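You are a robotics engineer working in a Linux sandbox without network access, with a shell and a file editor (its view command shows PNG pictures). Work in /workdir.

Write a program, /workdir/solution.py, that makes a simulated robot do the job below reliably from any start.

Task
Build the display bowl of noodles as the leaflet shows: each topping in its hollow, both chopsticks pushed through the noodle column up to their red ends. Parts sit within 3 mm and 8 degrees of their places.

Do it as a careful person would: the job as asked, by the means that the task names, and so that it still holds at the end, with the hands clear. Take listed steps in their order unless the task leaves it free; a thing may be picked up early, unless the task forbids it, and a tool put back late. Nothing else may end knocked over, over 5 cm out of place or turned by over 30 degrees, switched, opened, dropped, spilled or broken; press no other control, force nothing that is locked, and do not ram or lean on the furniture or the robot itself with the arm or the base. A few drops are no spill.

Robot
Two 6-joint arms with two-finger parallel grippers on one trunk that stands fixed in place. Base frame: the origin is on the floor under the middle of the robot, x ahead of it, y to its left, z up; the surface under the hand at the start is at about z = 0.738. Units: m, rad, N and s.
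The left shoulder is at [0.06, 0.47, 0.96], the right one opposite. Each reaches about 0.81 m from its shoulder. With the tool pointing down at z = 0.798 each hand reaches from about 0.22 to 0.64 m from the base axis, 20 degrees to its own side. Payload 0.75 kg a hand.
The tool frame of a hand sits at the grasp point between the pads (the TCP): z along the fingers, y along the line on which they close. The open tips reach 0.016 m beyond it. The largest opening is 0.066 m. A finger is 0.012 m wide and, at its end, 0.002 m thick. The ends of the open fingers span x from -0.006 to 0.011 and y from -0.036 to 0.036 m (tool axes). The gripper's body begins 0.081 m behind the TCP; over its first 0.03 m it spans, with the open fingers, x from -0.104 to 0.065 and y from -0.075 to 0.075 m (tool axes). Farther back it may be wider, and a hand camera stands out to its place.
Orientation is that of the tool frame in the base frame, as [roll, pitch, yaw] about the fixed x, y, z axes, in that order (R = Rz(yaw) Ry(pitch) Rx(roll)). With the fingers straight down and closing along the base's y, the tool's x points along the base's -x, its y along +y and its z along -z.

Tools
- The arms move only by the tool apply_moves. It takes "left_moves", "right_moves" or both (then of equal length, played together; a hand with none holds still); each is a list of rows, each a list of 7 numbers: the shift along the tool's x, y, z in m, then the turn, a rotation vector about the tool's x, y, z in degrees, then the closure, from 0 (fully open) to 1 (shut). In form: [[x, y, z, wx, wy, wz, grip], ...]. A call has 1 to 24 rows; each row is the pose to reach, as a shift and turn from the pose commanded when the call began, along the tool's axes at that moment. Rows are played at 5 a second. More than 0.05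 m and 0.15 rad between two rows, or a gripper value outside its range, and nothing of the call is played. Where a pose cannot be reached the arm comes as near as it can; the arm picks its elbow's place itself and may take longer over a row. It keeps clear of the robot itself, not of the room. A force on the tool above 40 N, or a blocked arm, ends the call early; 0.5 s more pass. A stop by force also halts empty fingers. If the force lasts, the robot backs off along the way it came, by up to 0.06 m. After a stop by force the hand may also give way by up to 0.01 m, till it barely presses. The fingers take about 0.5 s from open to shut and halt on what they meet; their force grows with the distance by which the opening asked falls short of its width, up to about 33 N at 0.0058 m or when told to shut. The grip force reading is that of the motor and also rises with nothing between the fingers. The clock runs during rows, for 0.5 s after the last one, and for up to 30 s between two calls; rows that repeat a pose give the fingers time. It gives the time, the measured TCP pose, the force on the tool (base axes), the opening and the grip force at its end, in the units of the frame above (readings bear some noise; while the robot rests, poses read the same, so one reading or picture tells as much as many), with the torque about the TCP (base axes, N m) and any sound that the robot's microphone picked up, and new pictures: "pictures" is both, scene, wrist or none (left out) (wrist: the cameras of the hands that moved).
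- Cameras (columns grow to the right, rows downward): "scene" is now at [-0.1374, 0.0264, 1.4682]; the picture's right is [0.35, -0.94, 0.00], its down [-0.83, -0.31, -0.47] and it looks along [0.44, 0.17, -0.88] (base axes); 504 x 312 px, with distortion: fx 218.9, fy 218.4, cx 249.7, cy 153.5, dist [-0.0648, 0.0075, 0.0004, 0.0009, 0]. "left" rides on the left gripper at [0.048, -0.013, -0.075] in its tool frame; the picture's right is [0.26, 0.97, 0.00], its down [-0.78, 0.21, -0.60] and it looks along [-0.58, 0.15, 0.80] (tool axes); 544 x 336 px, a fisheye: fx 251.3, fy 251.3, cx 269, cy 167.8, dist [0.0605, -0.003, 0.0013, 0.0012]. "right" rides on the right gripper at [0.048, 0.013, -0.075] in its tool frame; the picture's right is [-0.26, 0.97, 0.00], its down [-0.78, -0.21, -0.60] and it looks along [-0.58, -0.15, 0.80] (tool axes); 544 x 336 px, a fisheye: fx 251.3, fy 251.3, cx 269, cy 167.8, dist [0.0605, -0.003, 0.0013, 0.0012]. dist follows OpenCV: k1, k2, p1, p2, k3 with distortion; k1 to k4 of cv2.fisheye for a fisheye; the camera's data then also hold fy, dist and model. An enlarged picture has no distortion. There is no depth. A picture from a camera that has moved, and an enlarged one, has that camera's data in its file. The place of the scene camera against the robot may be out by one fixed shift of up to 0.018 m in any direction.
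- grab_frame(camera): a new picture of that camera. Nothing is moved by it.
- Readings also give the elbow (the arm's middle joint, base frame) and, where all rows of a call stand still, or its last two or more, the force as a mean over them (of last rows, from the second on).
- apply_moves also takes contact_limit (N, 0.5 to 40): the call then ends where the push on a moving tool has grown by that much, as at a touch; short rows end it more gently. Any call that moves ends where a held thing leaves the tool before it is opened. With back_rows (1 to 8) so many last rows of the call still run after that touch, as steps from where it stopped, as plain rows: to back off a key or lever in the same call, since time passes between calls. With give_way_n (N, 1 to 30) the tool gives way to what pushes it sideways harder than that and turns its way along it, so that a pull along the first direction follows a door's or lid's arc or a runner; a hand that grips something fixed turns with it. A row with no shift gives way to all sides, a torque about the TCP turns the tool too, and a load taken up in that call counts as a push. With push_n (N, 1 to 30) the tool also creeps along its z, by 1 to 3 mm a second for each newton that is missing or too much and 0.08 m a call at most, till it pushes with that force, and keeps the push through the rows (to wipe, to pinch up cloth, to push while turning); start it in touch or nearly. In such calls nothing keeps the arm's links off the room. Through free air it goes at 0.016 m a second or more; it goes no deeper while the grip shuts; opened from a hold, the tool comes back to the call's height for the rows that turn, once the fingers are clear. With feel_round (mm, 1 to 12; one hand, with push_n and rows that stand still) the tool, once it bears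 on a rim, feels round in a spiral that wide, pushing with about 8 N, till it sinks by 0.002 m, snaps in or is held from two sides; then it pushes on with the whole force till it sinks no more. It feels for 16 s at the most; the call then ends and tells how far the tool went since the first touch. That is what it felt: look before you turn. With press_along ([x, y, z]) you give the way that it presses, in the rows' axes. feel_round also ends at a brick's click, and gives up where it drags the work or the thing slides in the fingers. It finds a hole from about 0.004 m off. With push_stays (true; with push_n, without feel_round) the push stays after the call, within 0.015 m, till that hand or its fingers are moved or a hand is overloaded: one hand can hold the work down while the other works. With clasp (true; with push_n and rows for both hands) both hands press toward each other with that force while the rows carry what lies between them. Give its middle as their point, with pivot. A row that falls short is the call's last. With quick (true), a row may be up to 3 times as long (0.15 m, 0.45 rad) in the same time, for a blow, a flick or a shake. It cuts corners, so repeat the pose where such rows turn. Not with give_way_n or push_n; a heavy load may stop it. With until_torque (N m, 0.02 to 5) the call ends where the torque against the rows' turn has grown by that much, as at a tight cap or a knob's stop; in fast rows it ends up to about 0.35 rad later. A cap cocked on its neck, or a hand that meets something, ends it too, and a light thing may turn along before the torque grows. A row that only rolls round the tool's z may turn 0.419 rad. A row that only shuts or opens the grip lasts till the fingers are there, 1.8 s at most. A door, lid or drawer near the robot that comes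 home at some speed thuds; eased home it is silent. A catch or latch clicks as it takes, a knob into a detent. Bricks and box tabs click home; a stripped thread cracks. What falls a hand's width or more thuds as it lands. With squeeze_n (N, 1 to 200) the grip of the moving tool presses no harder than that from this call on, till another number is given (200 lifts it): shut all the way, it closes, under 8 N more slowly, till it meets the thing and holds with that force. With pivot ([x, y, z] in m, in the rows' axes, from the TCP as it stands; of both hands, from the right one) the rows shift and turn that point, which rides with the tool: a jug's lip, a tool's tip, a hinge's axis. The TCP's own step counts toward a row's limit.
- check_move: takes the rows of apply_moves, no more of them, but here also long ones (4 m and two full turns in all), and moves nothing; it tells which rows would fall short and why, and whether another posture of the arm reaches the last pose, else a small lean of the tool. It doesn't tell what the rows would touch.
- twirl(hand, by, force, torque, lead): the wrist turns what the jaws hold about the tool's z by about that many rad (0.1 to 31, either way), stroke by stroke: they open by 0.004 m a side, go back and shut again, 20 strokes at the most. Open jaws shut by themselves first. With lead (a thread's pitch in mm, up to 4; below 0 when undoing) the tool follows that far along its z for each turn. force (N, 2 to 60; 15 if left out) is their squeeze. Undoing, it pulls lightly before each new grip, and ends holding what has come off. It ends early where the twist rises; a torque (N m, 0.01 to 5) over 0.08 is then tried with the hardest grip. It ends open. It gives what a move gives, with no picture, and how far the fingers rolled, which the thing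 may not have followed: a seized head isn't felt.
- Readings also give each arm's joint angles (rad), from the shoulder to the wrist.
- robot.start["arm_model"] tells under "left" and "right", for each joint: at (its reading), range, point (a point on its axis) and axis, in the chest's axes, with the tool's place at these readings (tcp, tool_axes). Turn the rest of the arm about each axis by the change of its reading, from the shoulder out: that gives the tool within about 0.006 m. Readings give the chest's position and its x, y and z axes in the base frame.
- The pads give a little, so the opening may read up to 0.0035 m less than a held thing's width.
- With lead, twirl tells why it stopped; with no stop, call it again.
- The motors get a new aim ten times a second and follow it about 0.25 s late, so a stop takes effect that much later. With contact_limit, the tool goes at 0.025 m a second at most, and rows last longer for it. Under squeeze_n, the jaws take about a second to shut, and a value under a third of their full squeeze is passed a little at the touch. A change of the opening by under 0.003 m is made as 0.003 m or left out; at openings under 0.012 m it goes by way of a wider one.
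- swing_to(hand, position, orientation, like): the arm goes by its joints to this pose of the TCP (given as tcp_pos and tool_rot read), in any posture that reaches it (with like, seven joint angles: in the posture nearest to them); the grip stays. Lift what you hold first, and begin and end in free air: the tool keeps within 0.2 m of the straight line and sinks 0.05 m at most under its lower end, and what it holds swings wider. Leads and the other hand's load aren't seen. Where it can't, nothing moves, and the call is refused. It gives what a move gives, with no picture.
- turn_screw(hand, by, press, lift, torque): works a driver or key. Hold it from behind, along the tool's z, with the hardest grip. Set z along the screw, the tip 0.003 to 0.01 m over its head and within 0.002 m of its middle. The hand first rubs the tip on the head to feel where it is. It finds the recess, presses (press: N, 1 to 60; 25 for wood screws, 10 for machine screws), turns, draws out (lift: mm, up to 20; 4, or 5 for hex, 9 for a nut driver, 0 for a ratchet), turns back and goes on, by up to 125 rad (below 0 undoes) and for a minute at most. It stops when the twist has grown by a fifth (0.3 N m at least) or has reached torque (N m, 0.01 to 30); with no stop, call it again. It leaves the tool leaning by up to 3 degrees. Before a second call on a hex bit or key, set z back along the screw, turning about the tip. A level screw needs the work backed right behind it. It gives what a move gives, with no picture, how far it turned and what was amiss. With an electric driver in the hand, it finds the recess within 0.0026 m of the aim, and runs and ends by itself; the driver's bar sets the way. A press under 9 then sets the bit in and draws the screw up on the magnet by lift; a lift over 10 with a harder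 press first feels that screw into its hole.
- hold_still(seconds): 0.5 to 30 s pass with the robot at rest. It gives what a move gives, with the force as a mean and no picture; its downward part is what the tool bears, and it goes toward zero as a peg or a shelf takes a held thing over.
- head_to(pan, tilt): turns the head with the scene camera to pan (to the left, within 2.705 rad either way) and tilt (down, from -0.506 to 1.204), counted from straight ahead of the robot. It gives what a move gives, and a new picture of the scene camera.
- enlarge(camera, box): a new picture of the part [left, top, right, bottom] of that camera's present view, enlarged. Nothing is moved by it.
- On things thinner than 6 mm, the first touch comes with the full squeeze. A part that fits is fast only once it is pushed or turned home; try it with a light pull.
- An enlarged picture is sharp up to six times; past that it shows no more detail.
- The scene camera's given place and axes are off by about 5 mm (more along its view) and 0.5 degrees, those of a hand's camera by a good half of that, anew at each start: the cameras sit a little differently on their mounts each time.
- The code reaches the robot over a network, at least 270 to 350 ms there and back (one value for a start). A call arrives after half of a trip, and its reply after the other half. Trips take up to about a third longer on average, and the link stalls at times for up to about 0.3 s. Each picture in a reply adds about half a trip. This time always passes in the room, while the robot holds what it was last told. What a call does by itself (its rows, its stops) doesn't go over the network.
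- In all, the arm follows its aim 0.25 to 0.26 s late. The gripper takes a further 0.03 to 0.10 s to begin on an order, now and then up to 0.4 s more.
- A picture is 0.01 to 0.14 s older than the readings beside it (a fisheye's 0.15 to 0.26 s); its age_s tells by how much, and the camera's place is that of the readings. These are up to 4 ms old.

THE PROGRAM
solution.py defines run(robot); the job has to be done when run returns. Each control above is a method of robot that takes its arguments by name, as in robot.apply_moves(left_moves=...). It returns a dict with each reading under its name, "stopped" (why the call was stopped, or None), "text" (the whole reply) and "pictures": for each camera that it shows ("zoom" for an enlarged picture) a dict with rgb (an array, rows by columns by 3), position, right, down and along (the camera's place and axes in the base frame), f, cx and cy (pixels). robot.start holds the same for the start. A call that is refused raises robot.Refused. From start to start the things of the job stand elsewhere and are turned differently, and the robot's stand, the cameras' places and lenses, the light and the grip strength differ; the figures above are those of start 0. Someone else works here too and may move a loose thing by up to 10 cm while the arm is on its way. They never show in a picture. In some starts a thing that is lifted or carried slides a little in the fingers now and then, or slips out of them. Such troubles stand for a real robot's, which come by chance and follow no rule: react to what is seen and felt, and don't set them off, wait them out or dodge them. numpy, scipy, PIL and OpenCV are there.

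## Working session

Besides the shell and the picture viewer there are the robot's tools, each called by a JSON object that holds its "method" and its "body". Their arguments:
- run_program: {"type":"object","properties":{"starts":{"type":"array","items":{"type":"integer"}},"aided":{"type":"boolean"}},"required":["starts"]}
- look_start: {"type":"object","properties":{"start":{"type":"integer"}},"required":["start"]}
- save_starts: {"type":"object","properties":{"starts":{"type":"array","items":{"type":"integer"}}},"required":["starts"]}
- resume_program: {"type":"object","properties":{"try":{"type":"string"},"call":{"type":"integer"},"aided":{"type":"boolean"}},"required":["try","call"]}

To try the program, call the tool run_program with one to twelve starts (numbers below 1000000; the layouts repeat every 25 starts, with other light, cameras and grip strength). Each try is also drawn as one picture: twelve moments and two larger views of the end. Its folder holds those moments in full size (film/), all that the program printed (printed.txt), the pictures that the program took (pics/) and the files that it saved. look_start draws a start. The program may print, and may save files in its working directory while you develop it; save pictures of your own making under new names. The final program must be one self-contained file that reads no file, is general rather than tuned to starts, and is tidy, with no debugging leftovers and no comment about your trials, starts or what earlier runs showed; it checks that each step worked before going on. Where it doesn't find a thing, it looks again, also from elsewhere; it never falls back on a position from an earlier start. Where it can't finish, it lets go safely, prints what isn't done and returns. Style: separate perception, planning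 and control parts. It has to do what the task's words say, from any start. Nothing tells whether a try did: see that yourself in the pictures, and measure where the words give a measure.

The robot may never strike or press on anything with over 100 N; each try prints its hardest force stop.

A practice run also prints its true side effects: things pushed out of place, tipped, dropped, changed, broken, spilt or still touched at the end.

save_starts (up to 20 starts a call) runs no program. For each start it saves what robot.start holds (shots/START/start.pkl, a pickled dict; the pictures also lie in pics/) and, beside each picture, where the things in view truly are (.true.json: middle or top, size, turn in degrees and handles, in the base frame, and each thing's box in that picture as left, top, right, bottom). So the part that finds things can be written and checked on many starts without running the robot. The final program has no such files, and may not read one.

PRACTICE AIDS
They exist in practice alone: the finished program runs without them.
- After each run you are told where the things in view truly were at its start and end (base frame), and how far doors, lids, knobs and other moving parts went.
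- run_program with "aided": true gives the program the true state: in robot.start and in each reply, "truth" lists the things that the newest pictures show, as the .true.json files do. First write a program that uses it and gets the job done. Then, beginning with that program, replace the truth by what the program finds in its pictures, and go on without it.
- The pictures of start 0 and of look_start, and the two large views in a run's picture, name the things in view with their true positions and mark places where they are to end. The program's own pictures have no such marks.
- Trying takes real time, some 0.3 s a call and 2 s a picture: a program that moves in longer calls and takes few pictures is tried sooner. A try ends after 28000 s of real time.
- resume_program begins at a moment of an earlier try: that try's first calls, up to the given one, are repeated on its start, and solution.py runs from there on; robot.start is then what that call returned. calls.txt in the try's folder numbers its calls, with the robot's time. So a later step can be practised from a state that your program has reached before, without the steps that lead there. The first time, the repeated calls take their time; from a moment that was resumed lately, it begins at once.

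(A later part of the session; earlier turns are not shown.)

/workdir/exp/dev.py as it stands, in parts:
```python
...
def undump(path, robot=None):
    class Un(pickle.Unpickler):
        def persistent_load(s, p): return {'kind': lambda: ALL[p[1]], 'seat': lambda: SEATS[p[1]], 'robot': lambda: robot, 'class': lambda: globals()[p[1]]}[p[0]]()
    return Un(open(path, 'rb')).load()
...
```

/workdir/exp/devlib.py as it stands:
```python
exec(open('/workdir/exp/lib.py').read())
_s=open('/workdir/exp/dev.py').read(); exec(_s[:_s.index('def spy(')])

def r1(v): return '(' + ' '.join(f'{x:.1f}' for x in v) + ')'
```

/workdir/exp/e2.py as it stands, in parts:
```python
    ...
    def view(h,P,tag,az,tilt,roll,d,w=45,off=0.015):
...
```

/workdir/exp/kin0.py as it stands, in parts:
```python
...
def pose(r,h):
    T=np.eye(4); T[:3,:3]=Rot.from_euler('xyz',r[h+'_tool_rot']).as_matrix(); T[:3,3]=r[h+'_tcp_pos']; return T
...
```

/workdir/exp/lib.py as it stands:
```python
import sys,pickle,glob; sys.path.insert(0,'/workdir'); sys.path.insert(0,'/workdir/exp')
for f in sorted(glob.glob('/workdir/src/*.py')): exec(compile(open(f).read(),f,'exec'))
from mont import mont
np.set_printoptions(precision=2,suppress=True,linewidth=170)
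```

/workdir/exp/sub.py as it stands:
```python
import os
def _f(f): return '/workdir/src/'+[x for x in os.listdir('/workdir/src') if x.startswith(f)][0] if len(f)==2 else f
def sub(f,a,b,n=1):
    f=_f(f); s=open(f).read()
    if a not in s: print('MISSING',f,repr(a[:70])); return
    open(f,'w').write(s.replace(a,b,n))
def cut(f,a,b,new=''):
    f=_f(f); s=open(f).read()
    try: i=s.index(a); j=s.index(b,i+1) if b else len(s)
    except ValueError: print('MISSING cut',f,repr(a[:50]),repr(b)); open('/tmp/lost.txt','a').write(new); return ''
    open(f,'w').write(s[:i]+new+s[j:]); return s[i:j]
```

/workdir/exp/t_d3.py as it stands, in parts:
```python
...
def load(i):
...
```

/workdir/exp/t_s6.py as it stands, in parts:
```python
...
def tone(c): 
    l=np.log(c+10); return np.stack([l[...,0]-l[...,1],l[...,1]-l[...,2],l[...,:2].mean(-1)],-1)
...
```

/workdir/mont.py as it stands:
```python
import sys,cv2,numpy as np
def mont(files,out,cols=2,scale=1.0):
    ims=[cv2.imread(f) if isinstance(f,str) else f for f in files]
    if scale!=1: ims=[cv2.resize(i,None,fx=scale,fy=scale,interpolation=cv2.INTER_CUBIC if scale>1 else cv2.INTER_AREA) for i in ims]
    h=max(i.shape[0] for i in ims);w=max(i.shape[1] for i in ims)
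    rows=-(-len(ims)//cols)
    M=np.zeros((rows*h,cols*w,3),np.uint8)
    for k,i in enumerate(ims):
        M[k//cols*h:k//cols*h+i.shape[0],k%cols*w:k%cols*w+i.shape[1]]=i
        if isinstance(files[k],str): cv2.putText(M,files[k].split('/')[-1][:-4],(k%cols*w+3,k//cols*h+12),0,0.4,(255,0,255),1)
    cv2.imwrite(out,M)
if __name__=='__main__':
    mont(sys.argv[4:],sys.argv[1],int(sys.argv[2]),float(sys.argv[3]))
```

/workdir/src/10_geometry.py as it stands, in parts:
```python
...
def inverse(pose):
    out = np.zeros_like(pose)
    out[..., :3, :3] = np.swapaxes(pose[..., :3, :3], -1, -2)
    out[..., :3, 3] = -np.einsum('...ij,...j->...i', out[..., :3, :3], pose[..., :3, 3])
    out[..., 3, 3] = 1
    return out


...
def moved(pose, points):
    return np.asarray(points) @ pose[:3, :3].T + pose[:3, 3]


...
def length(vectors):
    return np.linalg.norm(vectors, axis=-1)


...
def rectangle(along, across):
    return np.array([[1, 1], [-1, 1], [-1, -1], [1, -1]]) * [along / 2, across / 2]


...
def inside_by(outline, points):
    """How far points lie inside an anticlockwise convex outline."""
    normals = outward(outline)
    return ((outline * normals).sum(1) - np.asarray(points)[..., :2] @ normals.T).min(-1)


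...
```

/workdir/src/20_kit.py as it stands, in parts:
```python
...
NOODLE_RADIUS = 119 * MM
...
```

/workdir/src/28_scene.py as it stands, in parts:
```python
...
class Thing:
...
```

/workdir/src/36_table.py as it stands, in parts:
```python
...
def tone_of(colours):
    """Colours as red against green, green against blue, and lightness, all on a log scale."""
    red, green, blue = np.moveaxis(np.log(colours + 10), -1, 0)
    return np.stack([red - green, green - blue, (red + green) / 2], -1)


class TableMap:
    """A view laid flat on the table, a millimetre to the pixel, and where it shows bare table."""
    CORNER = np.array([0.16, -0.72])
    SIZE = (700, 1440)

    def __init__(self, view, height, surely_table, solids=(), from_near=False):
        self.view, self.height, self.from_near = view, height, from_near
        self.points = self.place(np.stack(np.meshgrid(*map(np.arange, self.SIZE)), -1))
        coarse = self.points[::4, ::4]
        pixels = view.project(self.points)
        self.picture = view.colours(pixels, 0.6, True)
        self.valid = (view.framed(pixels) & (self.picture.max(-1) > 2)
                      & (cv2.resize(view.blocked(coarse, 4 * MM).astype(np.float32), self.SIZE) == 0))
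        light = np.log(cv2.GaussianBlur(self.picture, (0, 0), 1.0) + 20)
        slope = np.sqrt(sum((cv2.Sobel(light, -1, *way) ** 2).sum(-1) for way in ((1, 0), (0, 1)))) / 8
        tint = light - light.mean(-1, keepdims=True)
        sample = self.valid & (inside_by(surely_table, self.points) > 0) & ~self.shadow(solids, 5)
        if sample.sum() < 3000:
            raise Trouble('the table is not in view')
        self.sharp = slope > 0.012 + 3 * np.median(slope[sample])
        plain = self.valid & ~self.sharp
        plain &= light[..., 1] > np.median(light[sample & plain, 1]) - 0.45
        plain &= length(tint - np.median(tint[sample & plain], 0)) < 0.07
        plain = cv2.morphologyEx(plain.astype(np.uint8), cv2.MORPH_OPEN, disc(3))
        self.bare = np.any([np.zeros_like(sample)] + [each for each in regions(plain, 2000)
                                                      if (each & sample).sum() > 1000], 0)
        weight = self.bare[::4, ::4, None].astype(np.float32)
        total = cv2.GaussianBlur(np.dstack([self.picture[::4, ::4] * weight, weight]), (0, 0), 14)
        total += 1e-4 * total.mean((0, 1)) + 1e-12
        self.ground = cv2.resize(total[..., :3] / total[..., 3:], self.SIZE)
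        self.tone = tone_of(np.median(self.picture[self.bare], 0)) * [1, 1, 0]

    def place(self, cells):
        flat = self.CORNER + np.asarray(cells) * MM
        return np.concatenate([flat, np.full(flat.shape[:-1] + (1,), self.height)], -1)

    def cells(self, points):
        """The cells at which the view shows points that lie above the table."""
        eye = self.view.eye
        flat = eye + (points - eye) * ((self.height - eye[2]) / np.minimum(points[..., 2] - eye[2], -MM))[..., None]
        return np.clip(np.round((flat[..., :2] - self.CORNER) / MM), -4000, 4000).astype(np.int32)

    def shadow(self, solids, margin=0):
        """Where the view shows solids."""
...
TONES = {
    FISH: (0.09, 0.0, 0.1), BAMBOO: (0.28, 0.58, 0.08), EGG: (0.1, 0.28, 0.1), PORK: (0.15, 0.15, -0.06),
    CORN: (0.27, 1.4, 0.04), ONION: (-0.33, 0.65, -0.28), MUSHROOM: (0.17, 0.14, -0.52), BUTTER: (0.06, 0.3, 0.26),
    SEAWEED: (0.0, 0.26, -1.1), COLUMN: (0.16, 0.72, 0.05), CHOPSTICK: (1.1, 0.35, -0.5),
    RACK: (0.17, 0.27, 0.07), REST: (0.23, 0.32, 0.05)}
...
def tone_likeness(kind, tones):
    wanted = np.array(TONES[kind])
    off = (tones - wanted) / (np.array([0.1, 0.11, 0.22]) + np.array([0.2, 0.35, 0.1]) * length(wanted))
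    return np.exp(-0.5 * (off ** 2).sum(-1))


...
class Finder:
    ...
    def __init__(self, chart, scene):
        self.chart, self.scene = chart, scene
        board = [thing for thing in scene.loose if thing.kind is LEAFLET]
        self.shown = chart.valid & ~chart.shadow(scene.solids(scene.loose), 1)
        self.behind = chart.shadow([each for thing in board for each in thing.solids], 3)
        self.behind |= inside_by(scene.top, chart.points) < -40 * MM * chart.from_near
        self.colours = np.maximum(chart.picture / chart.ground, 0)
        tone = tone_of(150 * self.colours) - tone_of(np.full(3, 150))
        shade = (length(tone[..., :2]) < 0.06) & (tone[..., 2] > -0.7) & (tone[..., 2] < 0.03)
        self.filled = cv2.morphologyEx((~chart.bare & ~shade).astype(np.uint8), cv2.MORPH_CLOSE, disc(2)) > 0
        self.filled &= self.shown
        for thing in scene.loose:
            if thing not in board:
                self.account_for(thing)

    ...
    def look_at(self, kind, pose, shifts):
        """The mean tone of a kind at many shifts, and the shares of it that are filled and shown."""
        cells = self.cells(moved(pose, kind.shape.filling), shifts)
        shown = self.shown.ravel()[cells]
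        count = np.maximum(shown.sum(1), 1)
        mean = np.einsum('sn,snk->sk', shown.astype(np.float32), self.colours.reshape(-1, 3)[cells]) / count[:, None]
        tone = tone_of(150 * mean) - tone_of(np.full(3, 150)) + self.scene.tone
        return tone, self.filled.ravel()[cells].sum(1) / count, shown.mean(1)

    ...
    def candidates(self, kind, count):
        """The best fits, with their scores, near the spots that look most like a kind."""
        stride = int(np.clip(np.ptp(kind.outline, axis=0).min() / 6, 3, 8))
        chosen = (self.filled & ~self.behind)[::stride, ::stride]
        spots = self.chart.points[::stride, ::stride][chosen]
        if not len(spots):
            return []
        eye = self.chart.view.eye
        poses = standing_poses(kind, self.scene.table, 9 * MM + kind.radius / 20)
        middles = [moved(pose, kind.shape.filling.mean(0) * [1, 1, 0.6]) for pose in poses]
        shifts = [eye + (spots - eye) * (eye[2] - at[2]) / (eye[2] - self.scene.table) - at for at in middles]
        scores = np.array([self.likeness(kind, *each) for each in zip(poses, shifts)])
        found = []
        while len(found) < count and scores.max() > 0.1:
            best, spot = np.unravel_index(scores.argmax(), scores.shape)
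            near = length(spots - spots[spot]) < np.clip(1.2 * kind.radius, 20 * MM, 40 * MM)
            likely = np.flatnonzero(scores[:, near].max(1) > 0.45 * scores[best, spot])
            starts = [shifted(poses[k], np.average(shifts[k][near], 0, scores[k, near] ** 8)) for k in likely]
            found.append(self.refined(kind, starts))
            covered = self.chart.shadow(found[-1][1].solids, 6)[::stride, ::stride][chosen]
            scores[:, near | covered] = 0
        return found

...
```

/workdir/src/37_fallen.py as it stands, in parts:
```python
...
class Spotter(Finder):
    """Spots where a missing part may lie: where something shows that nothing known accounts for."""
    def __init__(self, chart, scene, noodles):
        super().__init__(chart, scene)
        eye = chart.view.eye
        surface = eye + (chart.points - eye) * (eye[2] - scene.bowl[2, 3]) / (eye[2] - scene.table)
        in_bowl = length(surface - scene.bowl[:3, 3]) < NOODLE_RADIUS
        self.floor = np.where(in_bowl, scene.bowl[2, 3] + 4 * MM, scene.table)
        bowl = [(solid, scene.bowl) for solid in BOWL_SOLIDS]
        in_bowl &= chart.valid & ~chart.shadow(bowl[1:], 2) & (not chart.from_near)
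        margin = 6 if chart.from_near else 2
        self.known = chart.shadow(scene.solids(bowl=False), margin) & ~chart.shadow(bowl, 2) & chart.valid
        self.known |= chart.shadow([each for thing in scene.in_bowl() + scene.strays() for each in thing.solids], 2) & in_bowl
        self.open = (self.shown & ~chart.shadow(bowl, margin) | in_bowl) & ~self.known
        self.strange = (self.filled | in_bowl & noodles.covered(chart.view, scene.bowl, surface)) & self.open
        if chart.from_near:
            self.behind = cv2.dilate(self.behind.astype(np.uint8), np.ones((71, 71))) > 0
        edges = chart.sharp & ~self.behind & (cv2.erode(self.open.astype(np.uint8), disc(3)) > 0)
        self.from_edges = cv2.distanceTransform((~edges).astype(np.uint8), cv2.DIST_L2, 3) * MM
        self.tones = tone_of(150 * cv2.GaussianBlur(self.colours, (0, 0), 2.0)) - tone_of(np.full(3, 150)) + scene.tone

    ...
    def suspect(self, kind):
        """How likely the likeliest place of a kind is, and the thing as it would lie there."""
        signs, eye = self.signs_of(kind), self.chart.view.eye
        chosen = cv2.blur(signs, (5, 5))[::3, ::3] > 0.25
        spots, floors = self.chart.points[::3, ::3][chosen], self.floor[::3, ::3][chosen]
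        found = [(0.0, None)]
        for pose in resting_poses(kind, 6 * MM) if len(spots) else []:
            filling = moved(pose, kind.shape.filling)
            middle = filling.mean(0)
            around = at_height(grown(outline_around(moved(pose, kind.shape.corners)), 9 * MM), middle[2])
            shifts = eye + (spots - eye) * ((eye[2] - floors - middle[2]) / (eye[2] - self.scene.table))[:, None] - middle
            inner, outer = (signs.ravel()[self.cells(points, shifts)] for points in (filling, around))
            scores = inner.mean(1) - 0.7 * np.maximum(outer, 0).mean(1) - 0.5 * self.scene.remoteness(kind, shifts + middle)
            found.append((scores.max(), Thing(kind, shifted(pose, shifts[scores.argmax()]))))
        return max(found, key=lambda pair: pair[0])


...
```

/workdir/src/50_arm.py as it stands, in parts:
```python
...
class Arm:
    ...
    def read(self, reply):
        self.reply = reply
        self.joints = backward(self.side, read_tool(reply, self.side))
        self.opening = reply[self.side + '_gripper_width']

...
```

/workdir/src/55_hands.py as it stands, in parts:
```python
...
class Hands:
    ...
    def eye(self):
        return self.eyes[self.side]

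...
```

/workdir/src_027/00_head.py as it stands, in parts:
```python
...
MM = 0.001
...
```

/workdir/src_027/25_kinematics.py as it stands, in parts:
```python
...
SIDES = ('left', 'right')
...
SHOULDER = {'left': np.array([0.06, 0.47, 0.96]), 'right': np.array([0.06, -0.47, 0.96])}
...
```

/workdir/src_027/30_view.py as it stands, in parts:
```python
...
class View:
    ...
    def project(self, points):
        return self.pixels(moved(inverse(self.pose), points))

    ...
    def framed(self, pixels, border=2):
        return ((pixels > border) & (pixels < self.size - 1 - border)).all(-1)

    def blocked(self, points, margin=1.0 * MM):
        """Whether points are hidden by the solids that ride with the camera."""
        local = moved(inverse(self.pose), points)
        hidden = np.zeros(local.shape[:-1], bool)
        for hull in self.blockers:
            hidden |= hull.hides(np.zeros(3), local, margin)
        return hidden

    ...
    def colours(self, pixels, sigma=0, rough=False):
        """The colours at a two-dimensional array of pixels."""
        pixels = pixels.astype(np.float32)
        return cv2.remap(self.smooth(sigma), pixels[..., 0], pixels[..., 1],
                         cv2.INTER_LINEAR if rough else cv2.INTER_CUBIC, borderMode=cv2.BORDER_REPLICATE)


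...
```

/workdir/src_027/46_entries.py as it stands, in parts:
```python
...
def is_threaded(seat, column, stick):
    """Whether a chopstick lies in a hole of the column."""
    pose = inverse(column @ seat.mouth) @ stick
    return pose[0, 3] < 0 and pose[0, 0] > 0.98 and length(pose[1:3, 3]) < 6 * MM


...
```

```bash
cd /workdir && python3 - <<'E'
exec(open('exp/sub.py').read())
sub('46','length(pose[1:3, 3]) < 6 * MM','length(pose[1:3, 3]) < 12 * MM')
E
(OMP_NUM_THREADS=1 /usr/bin/time -v python3 exp/mock.py 17 2>&1 | grep -v "^\s" | tail -12 ; ) ; which time; free -m
```

```text
bash: line 449: /usr/bin/time: No such file or directory
               total        used        free      shared  buff/cache   available
Mem:            3984         372        3386          13         467        3612
Swap:              0           0           0which: no time in (/usr/local/sbin:/usr/local/bin:/usr/sbin:/usr/bin:/sbin:/bin)
```

```bash
cd /workdir && cat src/30_view.py src/32_edges.py
```

```text
# ======================================================================================
# Perception: pictures
# ======================================================================================

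class View:
    """A picture with its lens, the camera's pose, and the solids that block its sight."""

    def __init__(self, picture, pose=None, blockers=()):
        self.rgb = picture['rgb']
        self.focal = np.array([picture['f'], picture.get('fy', picture['f'])])
        self.centre = np.array([picture['cx'], picture['cy']])
        self.lens = picture.get('model')
        self.dist = picture.get('dist')
        self.size = np.array(self.rgb.shape[1::-1])
        self.pose = told_pose(picture) if pose is None else pose
        self.blockers = list(blockers)
        self._smooth, self._edges = {}, {}

    def pixels(self, points):
        """Where points given in the camera's frame show."""
        x, y, z = np.moveaxis(points, -1, 0)
        k = self.dist
        if self.lens == 'fisheye':
            off = np.hypot(x, y) + 1e-12
            angle = np.arctan2(off, z)
            gain = angle * np.polyval([k[3], k[2], k[1], k[0], 1], angle ** 2) / off
            return np.stack([x * gain, y * gain], -1) * self.focal + self.centre
        x, y = x / np.maximum(z, 1e-4), y / np.maximum(z, 1e-4)
        if self.lens == 'radial':
            square = np.minimum(x * x + y * y, 4.0)
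            gain = np.polyval([k[4], k[1], k[0], 1], square)
            x, y = (x * gain + 2 * k[2] * x * y + k[3] * (square + 2 * x * x),
                    y * gain + 2 * k[3] * x * y + k[2] * (square + 2 * y * y))
        return np.stack([x, y], -1) * self.focal + self.centre

    def project(self, points):
        return self.pixels(moved(inverse(self.pose), points))

    def rays(self, pixels):
        """Unit rays through pixels, in the camera's frame."""
        flat = (np.asarray(pixels, float) - self.centre) / self.focal
        if self.lens == 'fisheye':
            k = self.dist
            angle = off = length(flat) + 1e-12
            for _ in range(8):
                angle = off / np.polyval([k[3], k[2], k[1], k[0], 1], angle ** 2)
            return np.concatenate([flat * (np.sin(angle) / off)[..., None], np.cos(angle)[..., None]], -1)
        ray = np.concatenate([flat, np.ones(flat.shape[:-1] + (1,))], -1)
        for _ in range(8 if self.lens == 'radial' else 0):
            ray[..., :2] += (pixels - self.pixels(ray)) / self.focal
        return unit(ray)

    def on_level(self, pixels, z):
        """Where the rays through pixels meet a level plane."""
        ray = self.rays(pixels) @ self.pose[:3, :3].T
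        return self.eye + ray * ((z - self.eye[2]) / np.minimum(ray[..., 2], -1e-3))[..., None]

    @property
    def eye(self):
        return self.pose[:3, 3]

    def pixel_size(self, point):
        return length(point - self.eye) / self.focal[0]

    def framed(self, pixels, border=2):
        return ((pixels > border) & (pixels < self.size - 1 - border)).all(-1)

    def blocked(self, points, margin=1.0 * MM):
        """Whether points are hidden by the solids that ride with the camera."""
        local = moved(inverse(self.pose), points)
        hidden = np.zeros(local.shape[:-1], bool)
        for hull in self.blockers:
            hidden |= hull.hides(np.zeros(3), local, margin)
        return hidden

    def smooth(self, sigma):
        if sigma not in self._smooth:
            image = self.rgb.astype(np.float32)
            self._smooth[sigma] = cv2.GaussianBlur(image, (0, 0), sigma) if sigma else image
        return self._smooth[sigma]

    def edge_field(self, sigma):
        """For each pixel, the doubled angle across an edge as a vector that is long where it is clear."""
        if sigma not in self._edges:
            light = np.log(np.maximum(self.smooth(round(0.7 * sigma, 1)), 0) + 20)
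            x, y = (cv2.Sobel(light, -1, *way) * sigma / 4 for way in ((1, 0), (0, 1)))
            terms = [each @ np.ones(3, np.float32) for each in (x * x - y * y, 2 * x * y, x * x + y * y)]
            terms = cv2.GaussianBlur(np.dstack(terms), (0, 0), 0.6 * sigma)
            self._edges[sigma] = terms[..., :2] / (terms[..., 2:] + 0.06 ** 2)
        return self._edges[sigma]

    def colours(self, pixels, sigma=0, rough=False):
        """The colours at a two-dimensional array of pixels."""
        pixels = pixels.astype(np.float32)
        return cv2.remap(self.smooth(sigma), pixels[..., 0], pixels[..., 1],
                         cv2.INTER_LINEAR if rough else cv2.INTER_CUBIC, borderMode=cv2.BORDER_REPLICATE)


def told_pose(picture):
    """The camera's pose as the robot tells it."""
    return rigid(pose_of(picture['position'], np.c_[picture['right'], picture['down'], picture['along']]))


def mosaic(whole, tiles):
    """Joins enlarged parts of a view into one view, in the colours of the whole."""
    views = [View(tile, whole.pose) for tile in tiles]
    focal = np.mean([view.focal[0] for view in views])
    corners = np.vstack([(np.array([[0, 0], view.size - 1]) - view.centre) / view.focal for view in views]) * focal
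    centre, size = -corners.min(0), np.ptp(corners, axis=0).astype(int)
    grid = np.stack(np.meshgrid(np.arange(size[0]), np.arange(size[1])), -1)
    total, weight = np.zeros((size[1], size[0], 3), np.float32), np.zeros((size[1], size[0]), np.float32)
    for view in views:
        sparse = np.stack(np.meshgrid(*(np.arange(12, n - 12, 8) for n in view.size)), -1)
        wanted = whole.colours(whole.pixels(view.rays(sparse)), 1.0).reshape(-1, 3)
        shown = view.colours(sparse, round(1.2 * view.focal[0] / whole.focal[0], 1)).reshape(-1, 3)
        gain = np.median((wanted + 1) / (shown + 1), 0)
        pixels = (grid - centre) / focal * view.focal + view.centre
        share = np.clip(np.minimum(pixels, view.size - 1 - pixels).min(-1), 0, 12) ** 2
        total += view.colours(pixels) * (gain * share[..., None])
        weight += share
    rgb = total / np.maximum(weight, 1e-3)[..., None]
    return View({'rgb': rgb, 'f': focal, 'cx': centre[0], 'cy': centre[1]}, whole.pose)


# ======================================================================================
# Perception: fitting a known shape to the edges in pictures
# ======================================================================================

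@dataclass
class Fit:
    """A pose, how well the picture bears it out, and its covariance."""
    pose: np.ndarray
    support: float
    spread: np.ndarray = None

    def unless(self, rival):
        """This fit, unless a rival is clearly better."""
        return rival if rival.support > self.support + 0.05 else self


def shown_points(view, shape, pose, count=220, hidden=None):
    """Points on the lines of a shape that a view shows, with the lines' directions."""
    eye = moved(inverse(pose), view.eye)
    lines = shape.lines(eye)
    sizes = length(lines[:, 1] - lines[:, 0])
    ends = np.cumsum(sizes)
    for crowd in (3, 30):
        run = (np.arange(count * crowd) + 0.5) * ends[-1] / (count * crowd)
        line = np.searchsorted(ends, run)
        along = unit(lines[line, 1] - lines[line, 0])
        points = lines[line, 1] - along * (ends[line] - run)[:, None]
        placed = moved(pose, points)
        keep = view.framed(view.project(placed), 4) & ~view.blocked(placed)
        for solid in shape.solids:
            keep &= ~solid.hides(eye, points, -0.3 * MM)
        if hidden is not None:
            keep &= ~hidden(view, placed)
        if keep.sum() >= count:
            break
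    chosen = np.flatnonzero(keep)[::max(1, keep.sum() // count)]
    return points[chosen], along[chosen]


def across_lines(view, pose, points, along):
    """The pixels of points on lines, and the directions across those lines."""
    pixels = view.project(moved(pose, points))
    way = unit(view.project(moved(pose, points + 0.1 * MM * along)) - pixels)
    return pixels, np.c_[-way[:, 1], way[:, 0]]


def edge_peaks(view, pixels, across, reach):
    """The offsets and the strengths, from 0 to 1, of the edges across each pixel."""
    stride = max(1.0, reach / 12)
    steps = np.arange(-np.ceil(reach / stride) - 2, np.ceil(reach / stride) + 3) * stride
    sideways = np.c_[across[:, 1], -across[:, 0]]
    line = pixels[:, None] + across[:, None] * steps[:, None]
    sigma = round(0.8 * stride, 1)
    colours = np.mean([view.colours(line + sideways[:, None] * s * stride, sigma) for s in (-3, -1.5, 0, 1.5, 3)], 0)
    slope = length(colours[:, 2:] - colours[:, :-2])
    before, middle, after = slope[:, :-2], slope[:, 1:-1], slope[:, 2:]
    peak = (middle > before) & (middle >= after)
    offsets = steps[2:-2] + stride * peak * 0.5 * (after - before) / np.maximum(2 * middle - before - after, 1e-6)
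    faint = 4.0 + 2.5 * np.percentile(slope, 30)
    rival = 0.35 * middle.max(1, keepdims=True)
    return offsets, peak * middle ** 2 / (middle ** 2 + faint ** 2 + rival ** 2)


def fit_edges(views, shape, pose, leeway, reach=1.5 * MM, hidden=None, pivot=np.eye(4)):
    """Moves a shape onto the edges near it.

    The leeway is how far it may move, along and about the axes of a pivot in its own frame.
    """
    def stepped(step):
        return pivot @ step_pose(step) @ inverse(pivot)

    prior, nudges = pose, [stepped(step) for step in np.eye(6) * 1e-5]
    stiffness = np.diag(1 / np.square(leeway))
    for stage in (1.0, 0.5, 0.25, 0.0):
        sights = []
        for view in views:
            points, along = shown_points(view, shape, pose, hidden=hidden)
            if len(points) < 12:
                continue
            size = view.pixel_size(moved(pose, points.mean(0)))
            width = max(stage * reach / size, 4.0)
            pixels, across = across_lines(view, pose, points, along)
            sights.append((view, points, pixels, across, width, *edge_peaks(view, pixels, across, width)))
        if not sights:
            return Fit(pose, 0.0, np.diag(np.square(leeway)))
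        for narrow in (0.6, 0.45, 0.35, 0.3, 0.25):
            normal, pull = stiffness.copy(), -stiffness @ step_between(prior @ pivot, pose @ pivot)
            for view, points, pixels, across, width, offsets, strengths in sights:
                now, *nudged = (((view.project(moved(p, points)) - pixels) * across).sum(1)
                                for p in [pose] + [pose @ nudge for nudge in nudges])
                slopes = (np.array(nudged) - now).T / 1e-5
                miss = offsets - now[:, None]
                likely = strengths * np.exp(-0.5 * (miss / (narrow * width)) ** 2)
                share = likely / (likely.sum(1, keepdims=True) + 0.25)
                trust = 0.1 / (narrow * width) ** 2
                normal += trust * (slopes.T * share.sum(1)) @ slopes
                pull += trust * slopes.T @ (share * miss).sum(1)
            pose = pose @ stepped(np.linalg.solve(normal, pull))
    support = np.mean([agreement(view, shape, pose, hidden) for view, *_ in sights])
    return Fit(rigid(pose), support, np.linalg.inv(normal))


def edge_scores(view, shape, pose, shifts, blur, hidden=None):
    """How well, up to 1, a shape's lines run along the edges of a view at each of many shifts.

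    Lines that run in a rare direction count for more.
    """
    points, along = shown_points(view, shape, pose, 110 if shape.radius < 50 * MM else 220, hidden)
    if len(points) < 12:
        return np.zeros(len(shifts))
    _, (x, y) = np.moveaxis(across_lines(view, pose, points, along), -1, 1)
    sigma = 1.4 ** max(0, round(np.log(blur / view.pixel_size(pose[:3, 3])) / np.log(1.4)))
    pixels = view.project(moved(pose, points) + shifts[:, None]).astype(np.float32)
    edges = cv2.remap(view.edge_field(sigma), pixels, None, cv2.INTER_LINEAR)
    weight = ((np.outer(x, x) + np.outer(y, y)) ** 16).sum(1) ** -0.6
    return (edges[..., 0] @ (weight * (x * x - y * y)) + edges[..., 1] @ (weight * 2 * x * y)) / weight.sum()


def agreement(view, shape, pose, hidden=None):
    return float(edge_scores(view, shape, pose, np.zeros((1, 3)), 0.25 * MM, hidden)[0])


def shift_grid(reach, step, axes):
    """Shifts within a reach along some axes."""
    run = np.arange(-round(reach / step), round(reach / step) + 1) * step
    grid = np.array(list(itertools.product(run, repeat=len(axes))))
    return grid[length(grid) <= reach * 1.01] @ np.asarray(axes)


def across_sight(view, point):
    """Two axes across the line of sight to a point."""
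    first = unit(np.cross(point - view.eye, view.pose[:3, 1]))
    return np.array([first, unit(np.cross(point - view.eye, first))])


def search_edges(views, shape, poses, shifts, blur, leeway, hidden=None, keep=3, pivot=np.eye(4)):
    """Tries poses at many shifts, fits the most promising ones and gives the best fit."""
    scores = np.array([sum(edge_scores(view, shape, pose, shifts, blur, hidden) for view in views) for pose in poses])
    fits = []
    for index in np.argsort(-scores.max(1))[:keep]:
        start = shifted(poses[index], shifts[scores[index].argmax()])
        fits.append(fit_edges(views, shape, start, leeway, 3 * blur, hidden, pivot))
    return max(fits, key=lambda fit: fit.support)
```

```bash
cd /workdir && grep -n "def inside_by" -A8 src/10_geometry.py; grep -n "def moved" -A4 src/10_geometry.py; grep -n "def grown" -A8 src/10_geometry.py;  grep -n "def length" -A3 src/10_geometry.py; grep -n "def covered" -B2 -A22 src/34_bowl.py; grep -n "chart.points\|\.points\b" src/*.py
```

```text
176:def inside_by(outline, points):
177-    """How far points lie inside an anticlockwise convex outline."""
178-    normals = outward(outline)
179-    return ((outline * normals).sum(1) - np.asarray(points)[..., :2] @ normals.T).min(-1)
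180-
181-
182-def outline_around(points):
183-    """The anticlockwise convex outline of points as seen from above."""
184-    return points[ConvexHull(points[:, :2]).vertices, :2]
69:def moved(pose, points):
70-    return np.asarray(points) @ pose[:3, :3].T + pose[:3, 3]
71-
72-
73-def shifted(pose, shift):
169:def grown(outline, by):
170-    """An outline with each side moved outward."""
171-    after = outward(outline)
172-    before = np.roll(after, 1, 0)
173-    return outline + by * (before + after) / (1 + (before * after).sum(1))[:, None]
174-
175-
176-def inside_by(outline, points):
177-    """How far points lie inside an anticlockwise convex outline."""
100:def length(vectors):
101-    return np.linalg.norm(vectors, axis=-1)
102-
103-
145-        return Fit(bowl, agreed, spread) if agreed > 0.3 * sought else Fit(prior, 0)
146-
147:    def covered(self, view, bowl, points):
148-        """Whether a view shows something else than the pattern at a grid of points of the surface."""
149-        step = self.STAGES[0][0]
150-        known, (seen, _) = self.maps[0], self.flatten(view, bowl, step)
151-        off, both = (cv2.GaussianBlur(each, (0, 0), 2.0) for each in ((seen - known) ** 2, seen ** 2 + known ** 2))
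152-        mask = cv2.morphologyEx((off > 0.45 * both + 0.1).astype(np.uint8), cv2.MORPH_CLOSE, disc(6))
153-        cells = ((moved(inverse(bowl), points)[..., :2] + self.HALF) / step).astype(np.float32)
154-        return cv2.remap(mask, cells, None, cv2.INTER_NEAREST) > 0
155-
156-    def spot(self, view, near, reach):
157-        """The rough pose of the bowl, turned any way, within a reach of where it was."""
158-        step = self.STAGES[0][0]
159-        seen, _ = self.flatten(view, near, step, beyond=reach)
160-        score, pose = match_turned(seen + np.float32(0.05), self.maps[0], step, np.arange(0, 360, 2) * DEG)
161-        return Fit(near @ pose, score)
162-
163-
src/10_geometry.py:126:                    a, b = hull.points[np.delete(triangle, corner)]
src/36_table.py:28:        self.points = self.place(np.stack(np.meshgrid(*map(np.arange, self.SIZE)), -1))
src/36_table.py:29:        coarse = self.points[::4, ::4]
src/36_table.py:30:        pixels = view.project(self.points)
src/36_table.py:37:        sample = self.valid & (inside_by(surely_table, self.points) > 0) & ~self.shadow(solids, 5)
src/36_table.py:113:        self.behind |= inside_by(scene.top, chart.points) < -40 * MM * chart.from_near
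src/36_table.py:156:        spots = self.chart.points[::stride, ::stride][chosen]
src/37_fallen.py:23:        surface = eye + (chart.points - eye) * (eye[2] - scene.bowl[2, 3]) / (eye[2] - scene.table)
src/37_fallen.py:52:        spots, floors = self.chart.points[::3, ::3][chosen], self.floor[::3, ::3][chosen]
src/38_eyes.py:184:        spots = chart.points[::10, ::10].reshape(-1, 3)
```

```bash
cd /workdir && cp -r src src_pre030 && python3 - <<'E'
exec(open('exp/sub.py').read())
sub('30',"""    grid = np.stack(np.meshgrid(np.arange(size[0]), np.arange(size[1])), -1)
""","")
sub('30',"""        pixels = (grid - centre) / focal * view.focal + view.centre
        share = np.clip(np.minimum(pixels, view.size - 1 - pixels).min(-1), 0, 12) ** 2
        total += view.colours(pixels) * (gain * share[..., None])
""","""        runs = [((np.arange(size[k]) - centre[k]) / focal * view.focal[k] + view.centre[k]).astype(np.float32) for k in (0, 1)]
        across, down = (np.clip(np.minimum(run, int(last) - run), 0, 12) for run, last in zip(runs, view.size - 1))
        share = np.minimum(across, down[:, None]) ** 2
        total += view.colours(np.dstack(np.meshgrid(*runs))) * gain.astype(np.float32) * share[..., None]
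""")
sub('36',"""        self.points = self.place(np.stack(np.meshgrid(*map(np.arange, self.SIZE)), -1))
        coarse = self.points[::4, ::4]
        pixels = view.project(self.points)
""","""        pixels = self.mapped(view.project)
""")
sub('36',"""        self.valid = (view.framed(pixels) & (self.picture.max(-1) > 2)
                      & (cv2.resize(view.blocked(coarse, 4 * MM).astype(np.float32), self.SIZE) == 0))
""","""        self.valid = view.framed(pixels) & (self.picture.max(-1) > 2) & (self.mapped(lambda at: view.blocked(at, 4 * MM)) == 0)
""")
sub('36',"(inside_by(surely_table, self.points) > 0)","self.within(surely_table)")
sub('36',"""    def cells(self, points):
        \"\"\"The cells at which""","""    def spots(self, mask, stride):
        \"\"\"The points of a mask's cells, taken at a stride.\"\"\"
        return self.place(np.argwhere(mask[::stride, ::stride])[:, ::-1] * stride)

    def mapped(self, measure):
        \"\"\"What a smooth measure of points comes to at each cell.\"\"\"
        coarse = self.place(np.dstack(np.meshgrid(*(np.arange(1.5, size, 4) for size in self.SIZE))))
        return cv2.resize(measure(coarse).astype(np.float32), self.SIZE)

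    def within(self, outline, margin=0.0):
        return self.mapped(lambda points: inside_by(outline, points)) > -margin

    def cells(self, points):
        \"\"\"The cells at which""")
sub('36',"self.behind |= inside_by(scene.top, chart.points) < -40 * MM * chart.from_near","self.behind |= ~chart.within(scene.top, 40 * MM * chart.from_near)")
sub('36',"""        chosen = (self.filled & ~self.behind)[::stride, ::stride]
        spots = self.chart.points[::stride, ::stride][chosen]
""","""        chosen = self.filled & ~self.behind
        spots = self.chart.spots(chosen, stride)
""")
sub('36',"covered = self.chart.shadow(found[-1][1].solids, 6)[::stride, ::stride][chosen]","covered = self.chart.shadow(found[-1][1].solids, 6)[::stride, ::stride][chosen[::stride, ::stride]]")
sub('37',"""        surface = eye + (chart.points - eye) * (eye[2] - scene.bowl[2, 3]) / (eye[2] - scene.table)
        in_bowl = length(surface - scene.bowl[:3, 3]) < NOODLE_RADIUS
""","""        surface = chart.mapped(lambda points: eye + (points - eye) * (eye[2] - scene.bowl[2, 3]) / (eye[2] - scene.table))
        in_bowl = length(surface - scene.bowl[:3, 3].astype(np.float32)) < NOODLE_RADIUS
""")
sub('37',"""        chosen = cv2.blur(signs, (5, 5))[::3, ::3] > 0.25
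        spots, floors = self.chart.points[::3, ::3][chosen], self.floor[::3, ::3][chosen]
""","""        chosen = cv2.blur(signs, (5, 5)) > 0.25
        spots, floors = self.chart.spots(chosen, 3), self.floor[::3, ::3][chosen[::3, ::3]]
""")
sub('38',"spots = chart.points[::10, ::10].reshape(-1, 3)\n        in_reach = np.min([length((spots - SHOULDER[side])[:, :2]) for side in SIDES], 0) < 0.75\n        scene.unseen = spots[in_reach & (inside_by(scene.top, spots) > -30 * MM)]",
 "spots = chart.spots(chart.within(scene.top, 30 * MM), 10)\n        scene.unseen = spots[np.min([length((spots - SHOULDER[side])[:, :2]) for side in SIDES], 0) < 0.75]")
E
OMP_NUM_THREADS=1 python3 exp/t_mem.py; python3 -c "import numpy; print(numpy.__version__)"
```

```text
base [97, 95]
mosaic kept 11 peak 72 [188, 155] 0.2s
[1694  581]
fish cake [188, 113]
chart kept 36 peak 91 [211, 211] 0.2s
spot kept 10 peak 132 [307, 209] 0.3s
fallen kept 74 peak 97 [307, 270] 23.3s
find kept 46 peak 131 [386, 386] 13.0s
[0.6, 0, 0.7, 0.8, 1.0] [1.0, 1.4]
seat kept 0 peak 75 [458, 372] 0.7s
2.3.5
```

```bash
cd /workdir && python3 - <<'E'
exec(open('exp/sub.py').read())
sub('36','''class TableMap:''','''def relative_tone(shares):
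    """The tone of colours that are given as shares of the table's colour."""
    return tone_of(150 * shares) - tone_of(np.full(3, 150, np.float32))


class TableMap:''')
sub('36',"tone = tone_of(150 * self.colours) - tone_of(np.full(3, 150))","tone = relative_tone(self.colours)")
sub('36',"""        tone = tone_of(150 * mean) - tone_of(np.full(3, 150)) + self.scene.tone
        return tone, self""","""        return relative_tone(mean) + self.scene.tone, self""")
sub('37',"tone_of(150 * cv2.GaussianBlur(self.colours, (0, 0), 2.0)) - tone_of(np.full(3, 150)) + scene.tone","relative_tone(cv2.GaussianBlur(self.colours, (0, 0), 2.0)) + scene.tone.astype(np.float32)")
sub('36',"""    wanted = np.array(TONES[kind])
    off = (tones - wanted) / (np.array([0.1, 0.11, 0.22]) + np.array([0.2, 0.35, 0.1]) * length(wanted))
""","""    wanted = np.float32(TONES[kind])
    off = (tones - wanted) / (np.float32([0.1, 0.11, 0.22]) + np.float32([0.2, 0.35, 0.1]) * length(wanted))
""")
sub('34',"""        cells = ((moved(inverse(bowl), points)[..., :2] + self.HALF) / step).astype(np.float32)
        return cv2.remap(mask, cells, None""","""        cells = (cv2.transform(points, inverse(bowl)[:2]) + self.HALF) / step
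        return cv2.remap(mask, cells.astype(np.float32), None""")
E
OMP_NUM_THREADS=1 python3 exp/t_mem.py; cat exp/t_s8.py
```

```text
base [97, 95]
mosaic kept 11 peak 72 [188, 155] 0.3s
[1694  581]
fish cake [188, 113]
chart kept 36 peak 91 [211, 211] 0.2s
spot kept 10 peak 110 [277, 209] 0.2s
fallen kept 74 peak 97 [277, 268] 23.2s
find kept 46 peak 131 [384, 384] 13.6s
[0.6, 0, 0.7, 0.8, 1.0] [1.0, 1.4]
seat kept 0 peak 75 [456, 370] 0.7s
exec(open('/workdir/exp/lib.py').read()); import collections,time
M=pickle.load(open('exp/mos.pkl','rb')); S=collections.defaultdict(list); ims=[]; SC={}
def kind_of(n): return next((k for k in KINDS if k.name.split()[0] in n),None)
for s in [int(a) for a in sys.argv[1:]] or M:
    d=M[s]; v=View(d['pic'],d['pose']); zt=d['bowl'][2,3]-SURFACE_HEIGHT; t0=time.time(); m=TableMap(v,zt,rectangle(0.3,0.7)+[0.47,d['bowl'][1,3]])
    sc=Scene(zt,d['bowl'],m.outline(m.bare),m.tone)
    f=search_edges(View(d['raw'],d['pose']),LEAFLET.shape,[flat_pose(0.78,d['bowl'][1,3],zt,a*DEG) for a in range(-20,21,4)],shift_grid(0.24,0.008,np.eye(3)[:2]),5*MM,np.r_[.02,.02,.001,.002,.002,.1]); sc.loose.append(Thing(LEAFLET,f.pose))
    F=Finder(m,sc); F.log=[]; F0=Finder(m,sc); ts=[]
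    F.find(); ts.append(time.time()-t0)
    bad=[]
    for t in d['truth']:
        k=kind_of(t['name'])
        e=min([length(x.middle[:2]-t['centre'][:2]) for x in sc.loose if x.kind is k]+[1])
        if k and e>0.005: bad.append((k.name,t['centre'][:2],round(e*1e3)))
    print(s,np.round(ts,1),'missing',[k.name for k in TONES if sc.missing(k)],'bad',bad)
    print('   acc',' '.join(f'{t.kind.name[:4]+t.kind.name[-2:]}{a:.2f}' for a,t,ok in F.log if ok and a<0.55),' | rej',' '.join(f'{t.kind.name[:4]+t.kind.name[-2:]}{a:.2f}' for a,t,ok in F.log if not ok and a>0.3 and sc.missing(t.kind)))
    for x in sc.loose[1:]: S[x.kind.name].append((F0 if x.kind not in (RACK,REST) else Finder(m,Scene(zt,d['bowl'],sc.top,sc.tone,[y for y in sc.loose if y is not x]))).look_at(x.kind,x.pose,np.zeros((1,3)))[0][0])
    im=np.ascontiguousarray(v.rgb[...,::-1]).copy()
    for x in sc.loose[1:]:
        for p in v.project(moved(x.pose,shown_points(v,x.kind.shape,x.pose,150)[0])): im[int(p[1]+.5),int(p[0]+.5)]=(255,0,255)
        cv2.putText(im,x.kind.name[:4]+x.kind.name[-2:],tuple(int(a) for a in v.project(x.middle)+[20,-10]),0,0.8,(255,0,0),2)
    ims.append(cv2.resize(im[:,100:-100],(780,290),interpolation=cv2.INTER_AREA)); SC[s]=dict(table=zt,bowl=d['bowl'],top=sc.top,loose=[(x.kind.name,x.pose) for x in sc.loose])
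for k,x in S.items(): print(f'{k:15}',len(x),np.median(x,0),np.std(x,0))
mont(ims,'pics/a.png',2,1)
if len(sys.argv)==1: pickle.dump(SC,open('exp/scenes.pkl','wb'))
```

```bash
cd /workdir && python3 - <<'E'
exec(open('exp/sub.py').read())
sub('36',"""        eye = self.view.eye
        flat = eye + (points - eye) * ((self.height - eye[2]) / np.minimum(points[..., 2] - eye[2], -MM))[..., None]
        return np.clip(np.round((flat[..., :2] - self.CORNER) / MM), -4000, 4000).astype(np.int32)
""","""        eye = self.view.eye
        flat = eye[:2] + (points[..., :2] - eye[:2]) * ((self.height - eye[2]) / np.minimum(points[..., 2:] - eye[2], -MM))
        return np.clip(np.round((flat - self.CORNER) / MM), -4000, 4000).astype(np.int32)
""")
E
export OMP_NUM_THREADS=1; python3 exp/t_mem.py | tail -4 & python3 exp/t_s8.py 0 2 3 4 5 8 11 13 15 16 17 18 2>&1 | grep -v "acc " | head -12; wait
```

```text
Traceback (most recent call last):
  File "/workdir/exp/t_s8.py", line 7, in <module>
    f=search_edges(View(d['raw'],d['pose']),LEAFLET.shape,[flat_pose(0.78,d['bowl'][1,3],zt,a*DEG) for a in range(-20,21,4)],shift_grid(0.24,0.008,np.eye(3)[:2]),5*MM,np.r_[.02,.02,.001,.002,.002,.1]); sc.loose.append(Thing(LEAFLET,f.pose))
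  File "/workdir/src/32_edges.py", line 138, in search_edges
    scores = np.array([sum(edge_scores(view, shape, pose, shifts, blur, hidden) for view in views) for pose in poses])
                                                                                            ^^^^^
TypeError: 'View' object is not iterable
fallen kept 74 peak 97 [277, 270] 24.5s
find kept 46 peak 131 [386, 386] 14.5s
[0.6, 0, 0.7, 0.8, 1.0] [1.0, 1.4]
seat kept 0 peak 75 [458, 372] 0.7s
```

```bash
cd /workdir && sed -i "s/search_edges(View(d\['raw'\],d\['pose'\]),/search_edges([View(d['raw'],d['pose'])],/" exp/t_s8.py && cat > exp/t_d9.py <<'E'
# Spotter regression on 028 samples (does not overwrite suspects.pkl)
exec(open('exp/t_d2.py').read().split('def one(')[0])
def one(s):
    mine=[]; out=[]
    for i,f in enumerate(fs):
        if f'start{s}/' not in f: continue
        kind,new,off,last,bv,mos,views,scene,noodles,models,sk=undump(f); scene.cleared=[]; t0=time.time()
        scene.loose=[t for k,t in enumerate(scene.loose) if k not in sk]+mine; scene.lost={kind:last[:3,3]}
        chart=TableMap(mos,scene.table,rectangle(0.3,0.7)+[0.47,scene.bowl[1,3]])
        sp=Spotter(chart,scene,noodles); sc,th=sp.suspect(kind)
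        if th is None: out.append((i,kind.name+' NONE',0,None,None,None)); continue
        scene.cleared=[th]; sc2,_=sp.suspect(kind)
        err=length(th.middle-np.array(new[0]['centre'])-off)*1e3 if new else -1
        old=OLD.get(i); d=-1 if old is None else length(Thing(kind,old).middle-th.middle)*1e3
        if err<30: mine.append(th)
        out.append((i,f'{kind.name[:4]} {sc:.2f}/{sc2:.2f} e{err:.0f}'+(f' d{d:.0f}' if d>10 else ''),time.time()-t0,th.pose,None,err))
    return out
OLD=pickle.load(open('exp/suspects.pkl','rb'))
res=sorted(sum(map(one,[10,11,13,14,15,17,18,5,7,9]),[]),key=lambda r:r[0])
print(' | '.join(f'{r[0]} {r[1]}' for r in res), max(r[2] for r in res))
E
export OMP_NUM_THREADS=1; python3 exp/t_d9.py > /tmp/a.txt 2>&1 & python3 exp/t_s8.py 0 2 3 4 5 8 11 13 15 16 17 18 2>&1 | grep -v "acc " | head -12; wait; cat /tmp/a.txt
```

```text
0 [12.9] missing ['butter cube'] bad [('butter cube', [0.213, -0.284], 1000)]
2 [16.6] missing [] bad [('fish cake', [0.552, 0.261], 5)]
3 [11.9] missing [] bad [('pork slice', [0.403, 0.542], 6), ('fish cake', [0.328, 0.422], 6)]
4 [14.8] missing [] bad []
5 [8.5] missing ['bamboo shoot'] bad [('bamboo shoot', [0.223, -0.214], 112)]
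8 [11.4] missing [] bad []
11 [11.2] missing ['egg half'] bad [('egg half', [0.591, 0.073], 561)]
13 [14.3] missing [] bad []
15 [10.7] missing ['butter cube'] bad [('fish cake', [0.652, 0.098], 5), ('butter cube', [0.461, -0.357], 1000)]
16 [11.] missing [] bad []
17 [9.7] missing [] bad []
18 [12.2] missing ['noodle column'] bad []
0 fish 0.90/0.00 e9 | 1 egg  0.89/0.05 e2 | 2 egg  0.86/0.00 e13 | 3 pork 0.90/0.03 e21 | 4 pork 0.90/0.03 e20 | 5 butt 0.96/0.42 e4 | 6 seaw 0.92/0.16 e3 | 7 seaw 0.92/0.01 e3 | 8 nood 0.82/0.17 e-1 d71 | 9 chop 0.41/0.38 e-1 d351 | 10 chop 0.65/0.29 e-1 d16 | 11 egg  0.87/0.12 e11 | 12 pork 0.80/0.55 e17 | 13 butt 0.94/0.61 e5 | 14 seaw 0.33/0.29 e261 | 15 seaw 0.39/0.15 e28 d297 | 16 nood 0.89/0.13 e-1 | 17 chop 0.72/0.12 e-1 | 18 chop 0.63/0.00 e-1 | 19 fish 0.95/0.15 e8 | 20 bamb 0.87/0.47 e4 | 21 pork 0.92/0.11 e18 | 22 seaw 0.04/0.02 e31 d301 | 23 seaw 0.61/0.55 e28 | 24 nood 0.95/0.12 e-1 | 25 chop 0.73/0.00 e-1 d15 | 26 chop 0.75/0.00 e-1 | 27 fish 0.90/0.10 e5 | 28 bamb 0.94/0.25 e6 | 29 pork 0.75/0.34 e21 d391 | 30 mush 0.86/0.52 e9 | 31 butt 0.86/0.24 e3 | 32 seaw 0.89/0.31 e4 | 33 nood 0.90/0.17 e-1 | 34 chop 0.57/0.31 e-1 | 35 egg  0.87/0.15 e12 | 36 pork 0.92/0.20 e20 | 37 pork 0.93/0.10 e19 | 38 swee 0.85/0.08 e15 | 39 butt 0.82/0.07 e2 | 40 seaw 0.32/0.10 e251 d30 | 41 nood 0.94/0.00 e-1 | 42 chop 0.61/0.23 e-1 | 43 chop 0.70/0.24 e-1 | 44 fish 0.74/0.49 e9 | 45 fish 0.94/0.42 e7 | 46 bamb 0.91/0.20 e7 | 47 egg  0.85/0.00 e1 d11 | 48 pork 0.86/0.00 e18 | 49 mush 0.79/0.31 e7 | 50 seaw 0.88/0.29 e1 | 51 nood 0.88/0.09 e-1 | 52 chop 0.57/0.17 e-1 | 53 chop 0.74/0.17 e-1 | 54 fish 0.92/0.17 e6 | 55 pork 0.91/0.20 e17 | 56 butt 0.92/0.39 e3 | 57 seaw 0.15/0.13 e141 d607 | 58 seaw 0.87/0.36 e18 | 59 chop 0.34/0.20 e-1 d258 | 60 chop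 0.41/0.13 e-1 d280 | 61 bamb 0.25/0.24 e111 d23 | 62 egg  0.65/0.17 e9 | 63 pork 0.88/0.14 e7 | 64 mush 0.91/0.42 e17 | 65 butt 0.90/0.11 e6 | 66 seaw 0.78/0.72 e17 | 67 nood 0.82/0.00 e-1 | 68 chop 0.70/0.18 e-1 | 69 chop 0.84/0.17 e-1 | 70 fish 0.90/0.59 e1 | 71 egg  0.82/0.13 e-1 | 72 butt 0.93/0.40 e1 | 73 seaw 0.67/0.18 e49 d24 | 74 nood 0.82/0.00 e-1 | 75 chop 0.61/0.00 e-1 | 76 chop 0.45/0.02 e-1 d357 | 77 fish 0.92/0.27 e15 | 78 swee 0.76/0.00 e4 | 79 spri 0.92/0.54 e15 | 80 butt 0.94/0.67 e11 | 81 seaw 0.56/0.14 e47 | 82 seaw 0.66/0.66 e7 | 83 nood 0.93/0.23 e-1 | 84 chop 0.63/0.13 e-1 | 85 chop 0.71/0.13 e-1 1.148960828781128
```

```bash
cd /workdir && grep -n "behind" src_027/36_table.py; cat exp/lib.py | head -12; export OMP_NUM_THREADS=1; python3 exp/t_s8.py 18 | head -2
```

```text
106:        self.behind = chart.shadow([each for thing in board for each in thing.solids], 3)
107:        self.behind |= inside_by(scene.top, chart.points) < -40 * MM * from_near
151:        chosen = (self.filled & ~self.behind)[::stride, ::stride]
import sys,pickle,glob; sys.path.insert(0,'/workdir'); sys.path.insert(0,'/workdir/exp')
for f in sorted(glob.glob('/workdir/src/*.py')): exec(compile(open(f).read(),f,'exec'))
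from mont import mont
np.set_printoptions(precision=2,suppress=True,linewidth=170)
18 [12.9] missing ['noodle column'] bad []
   acc   | rej 
```

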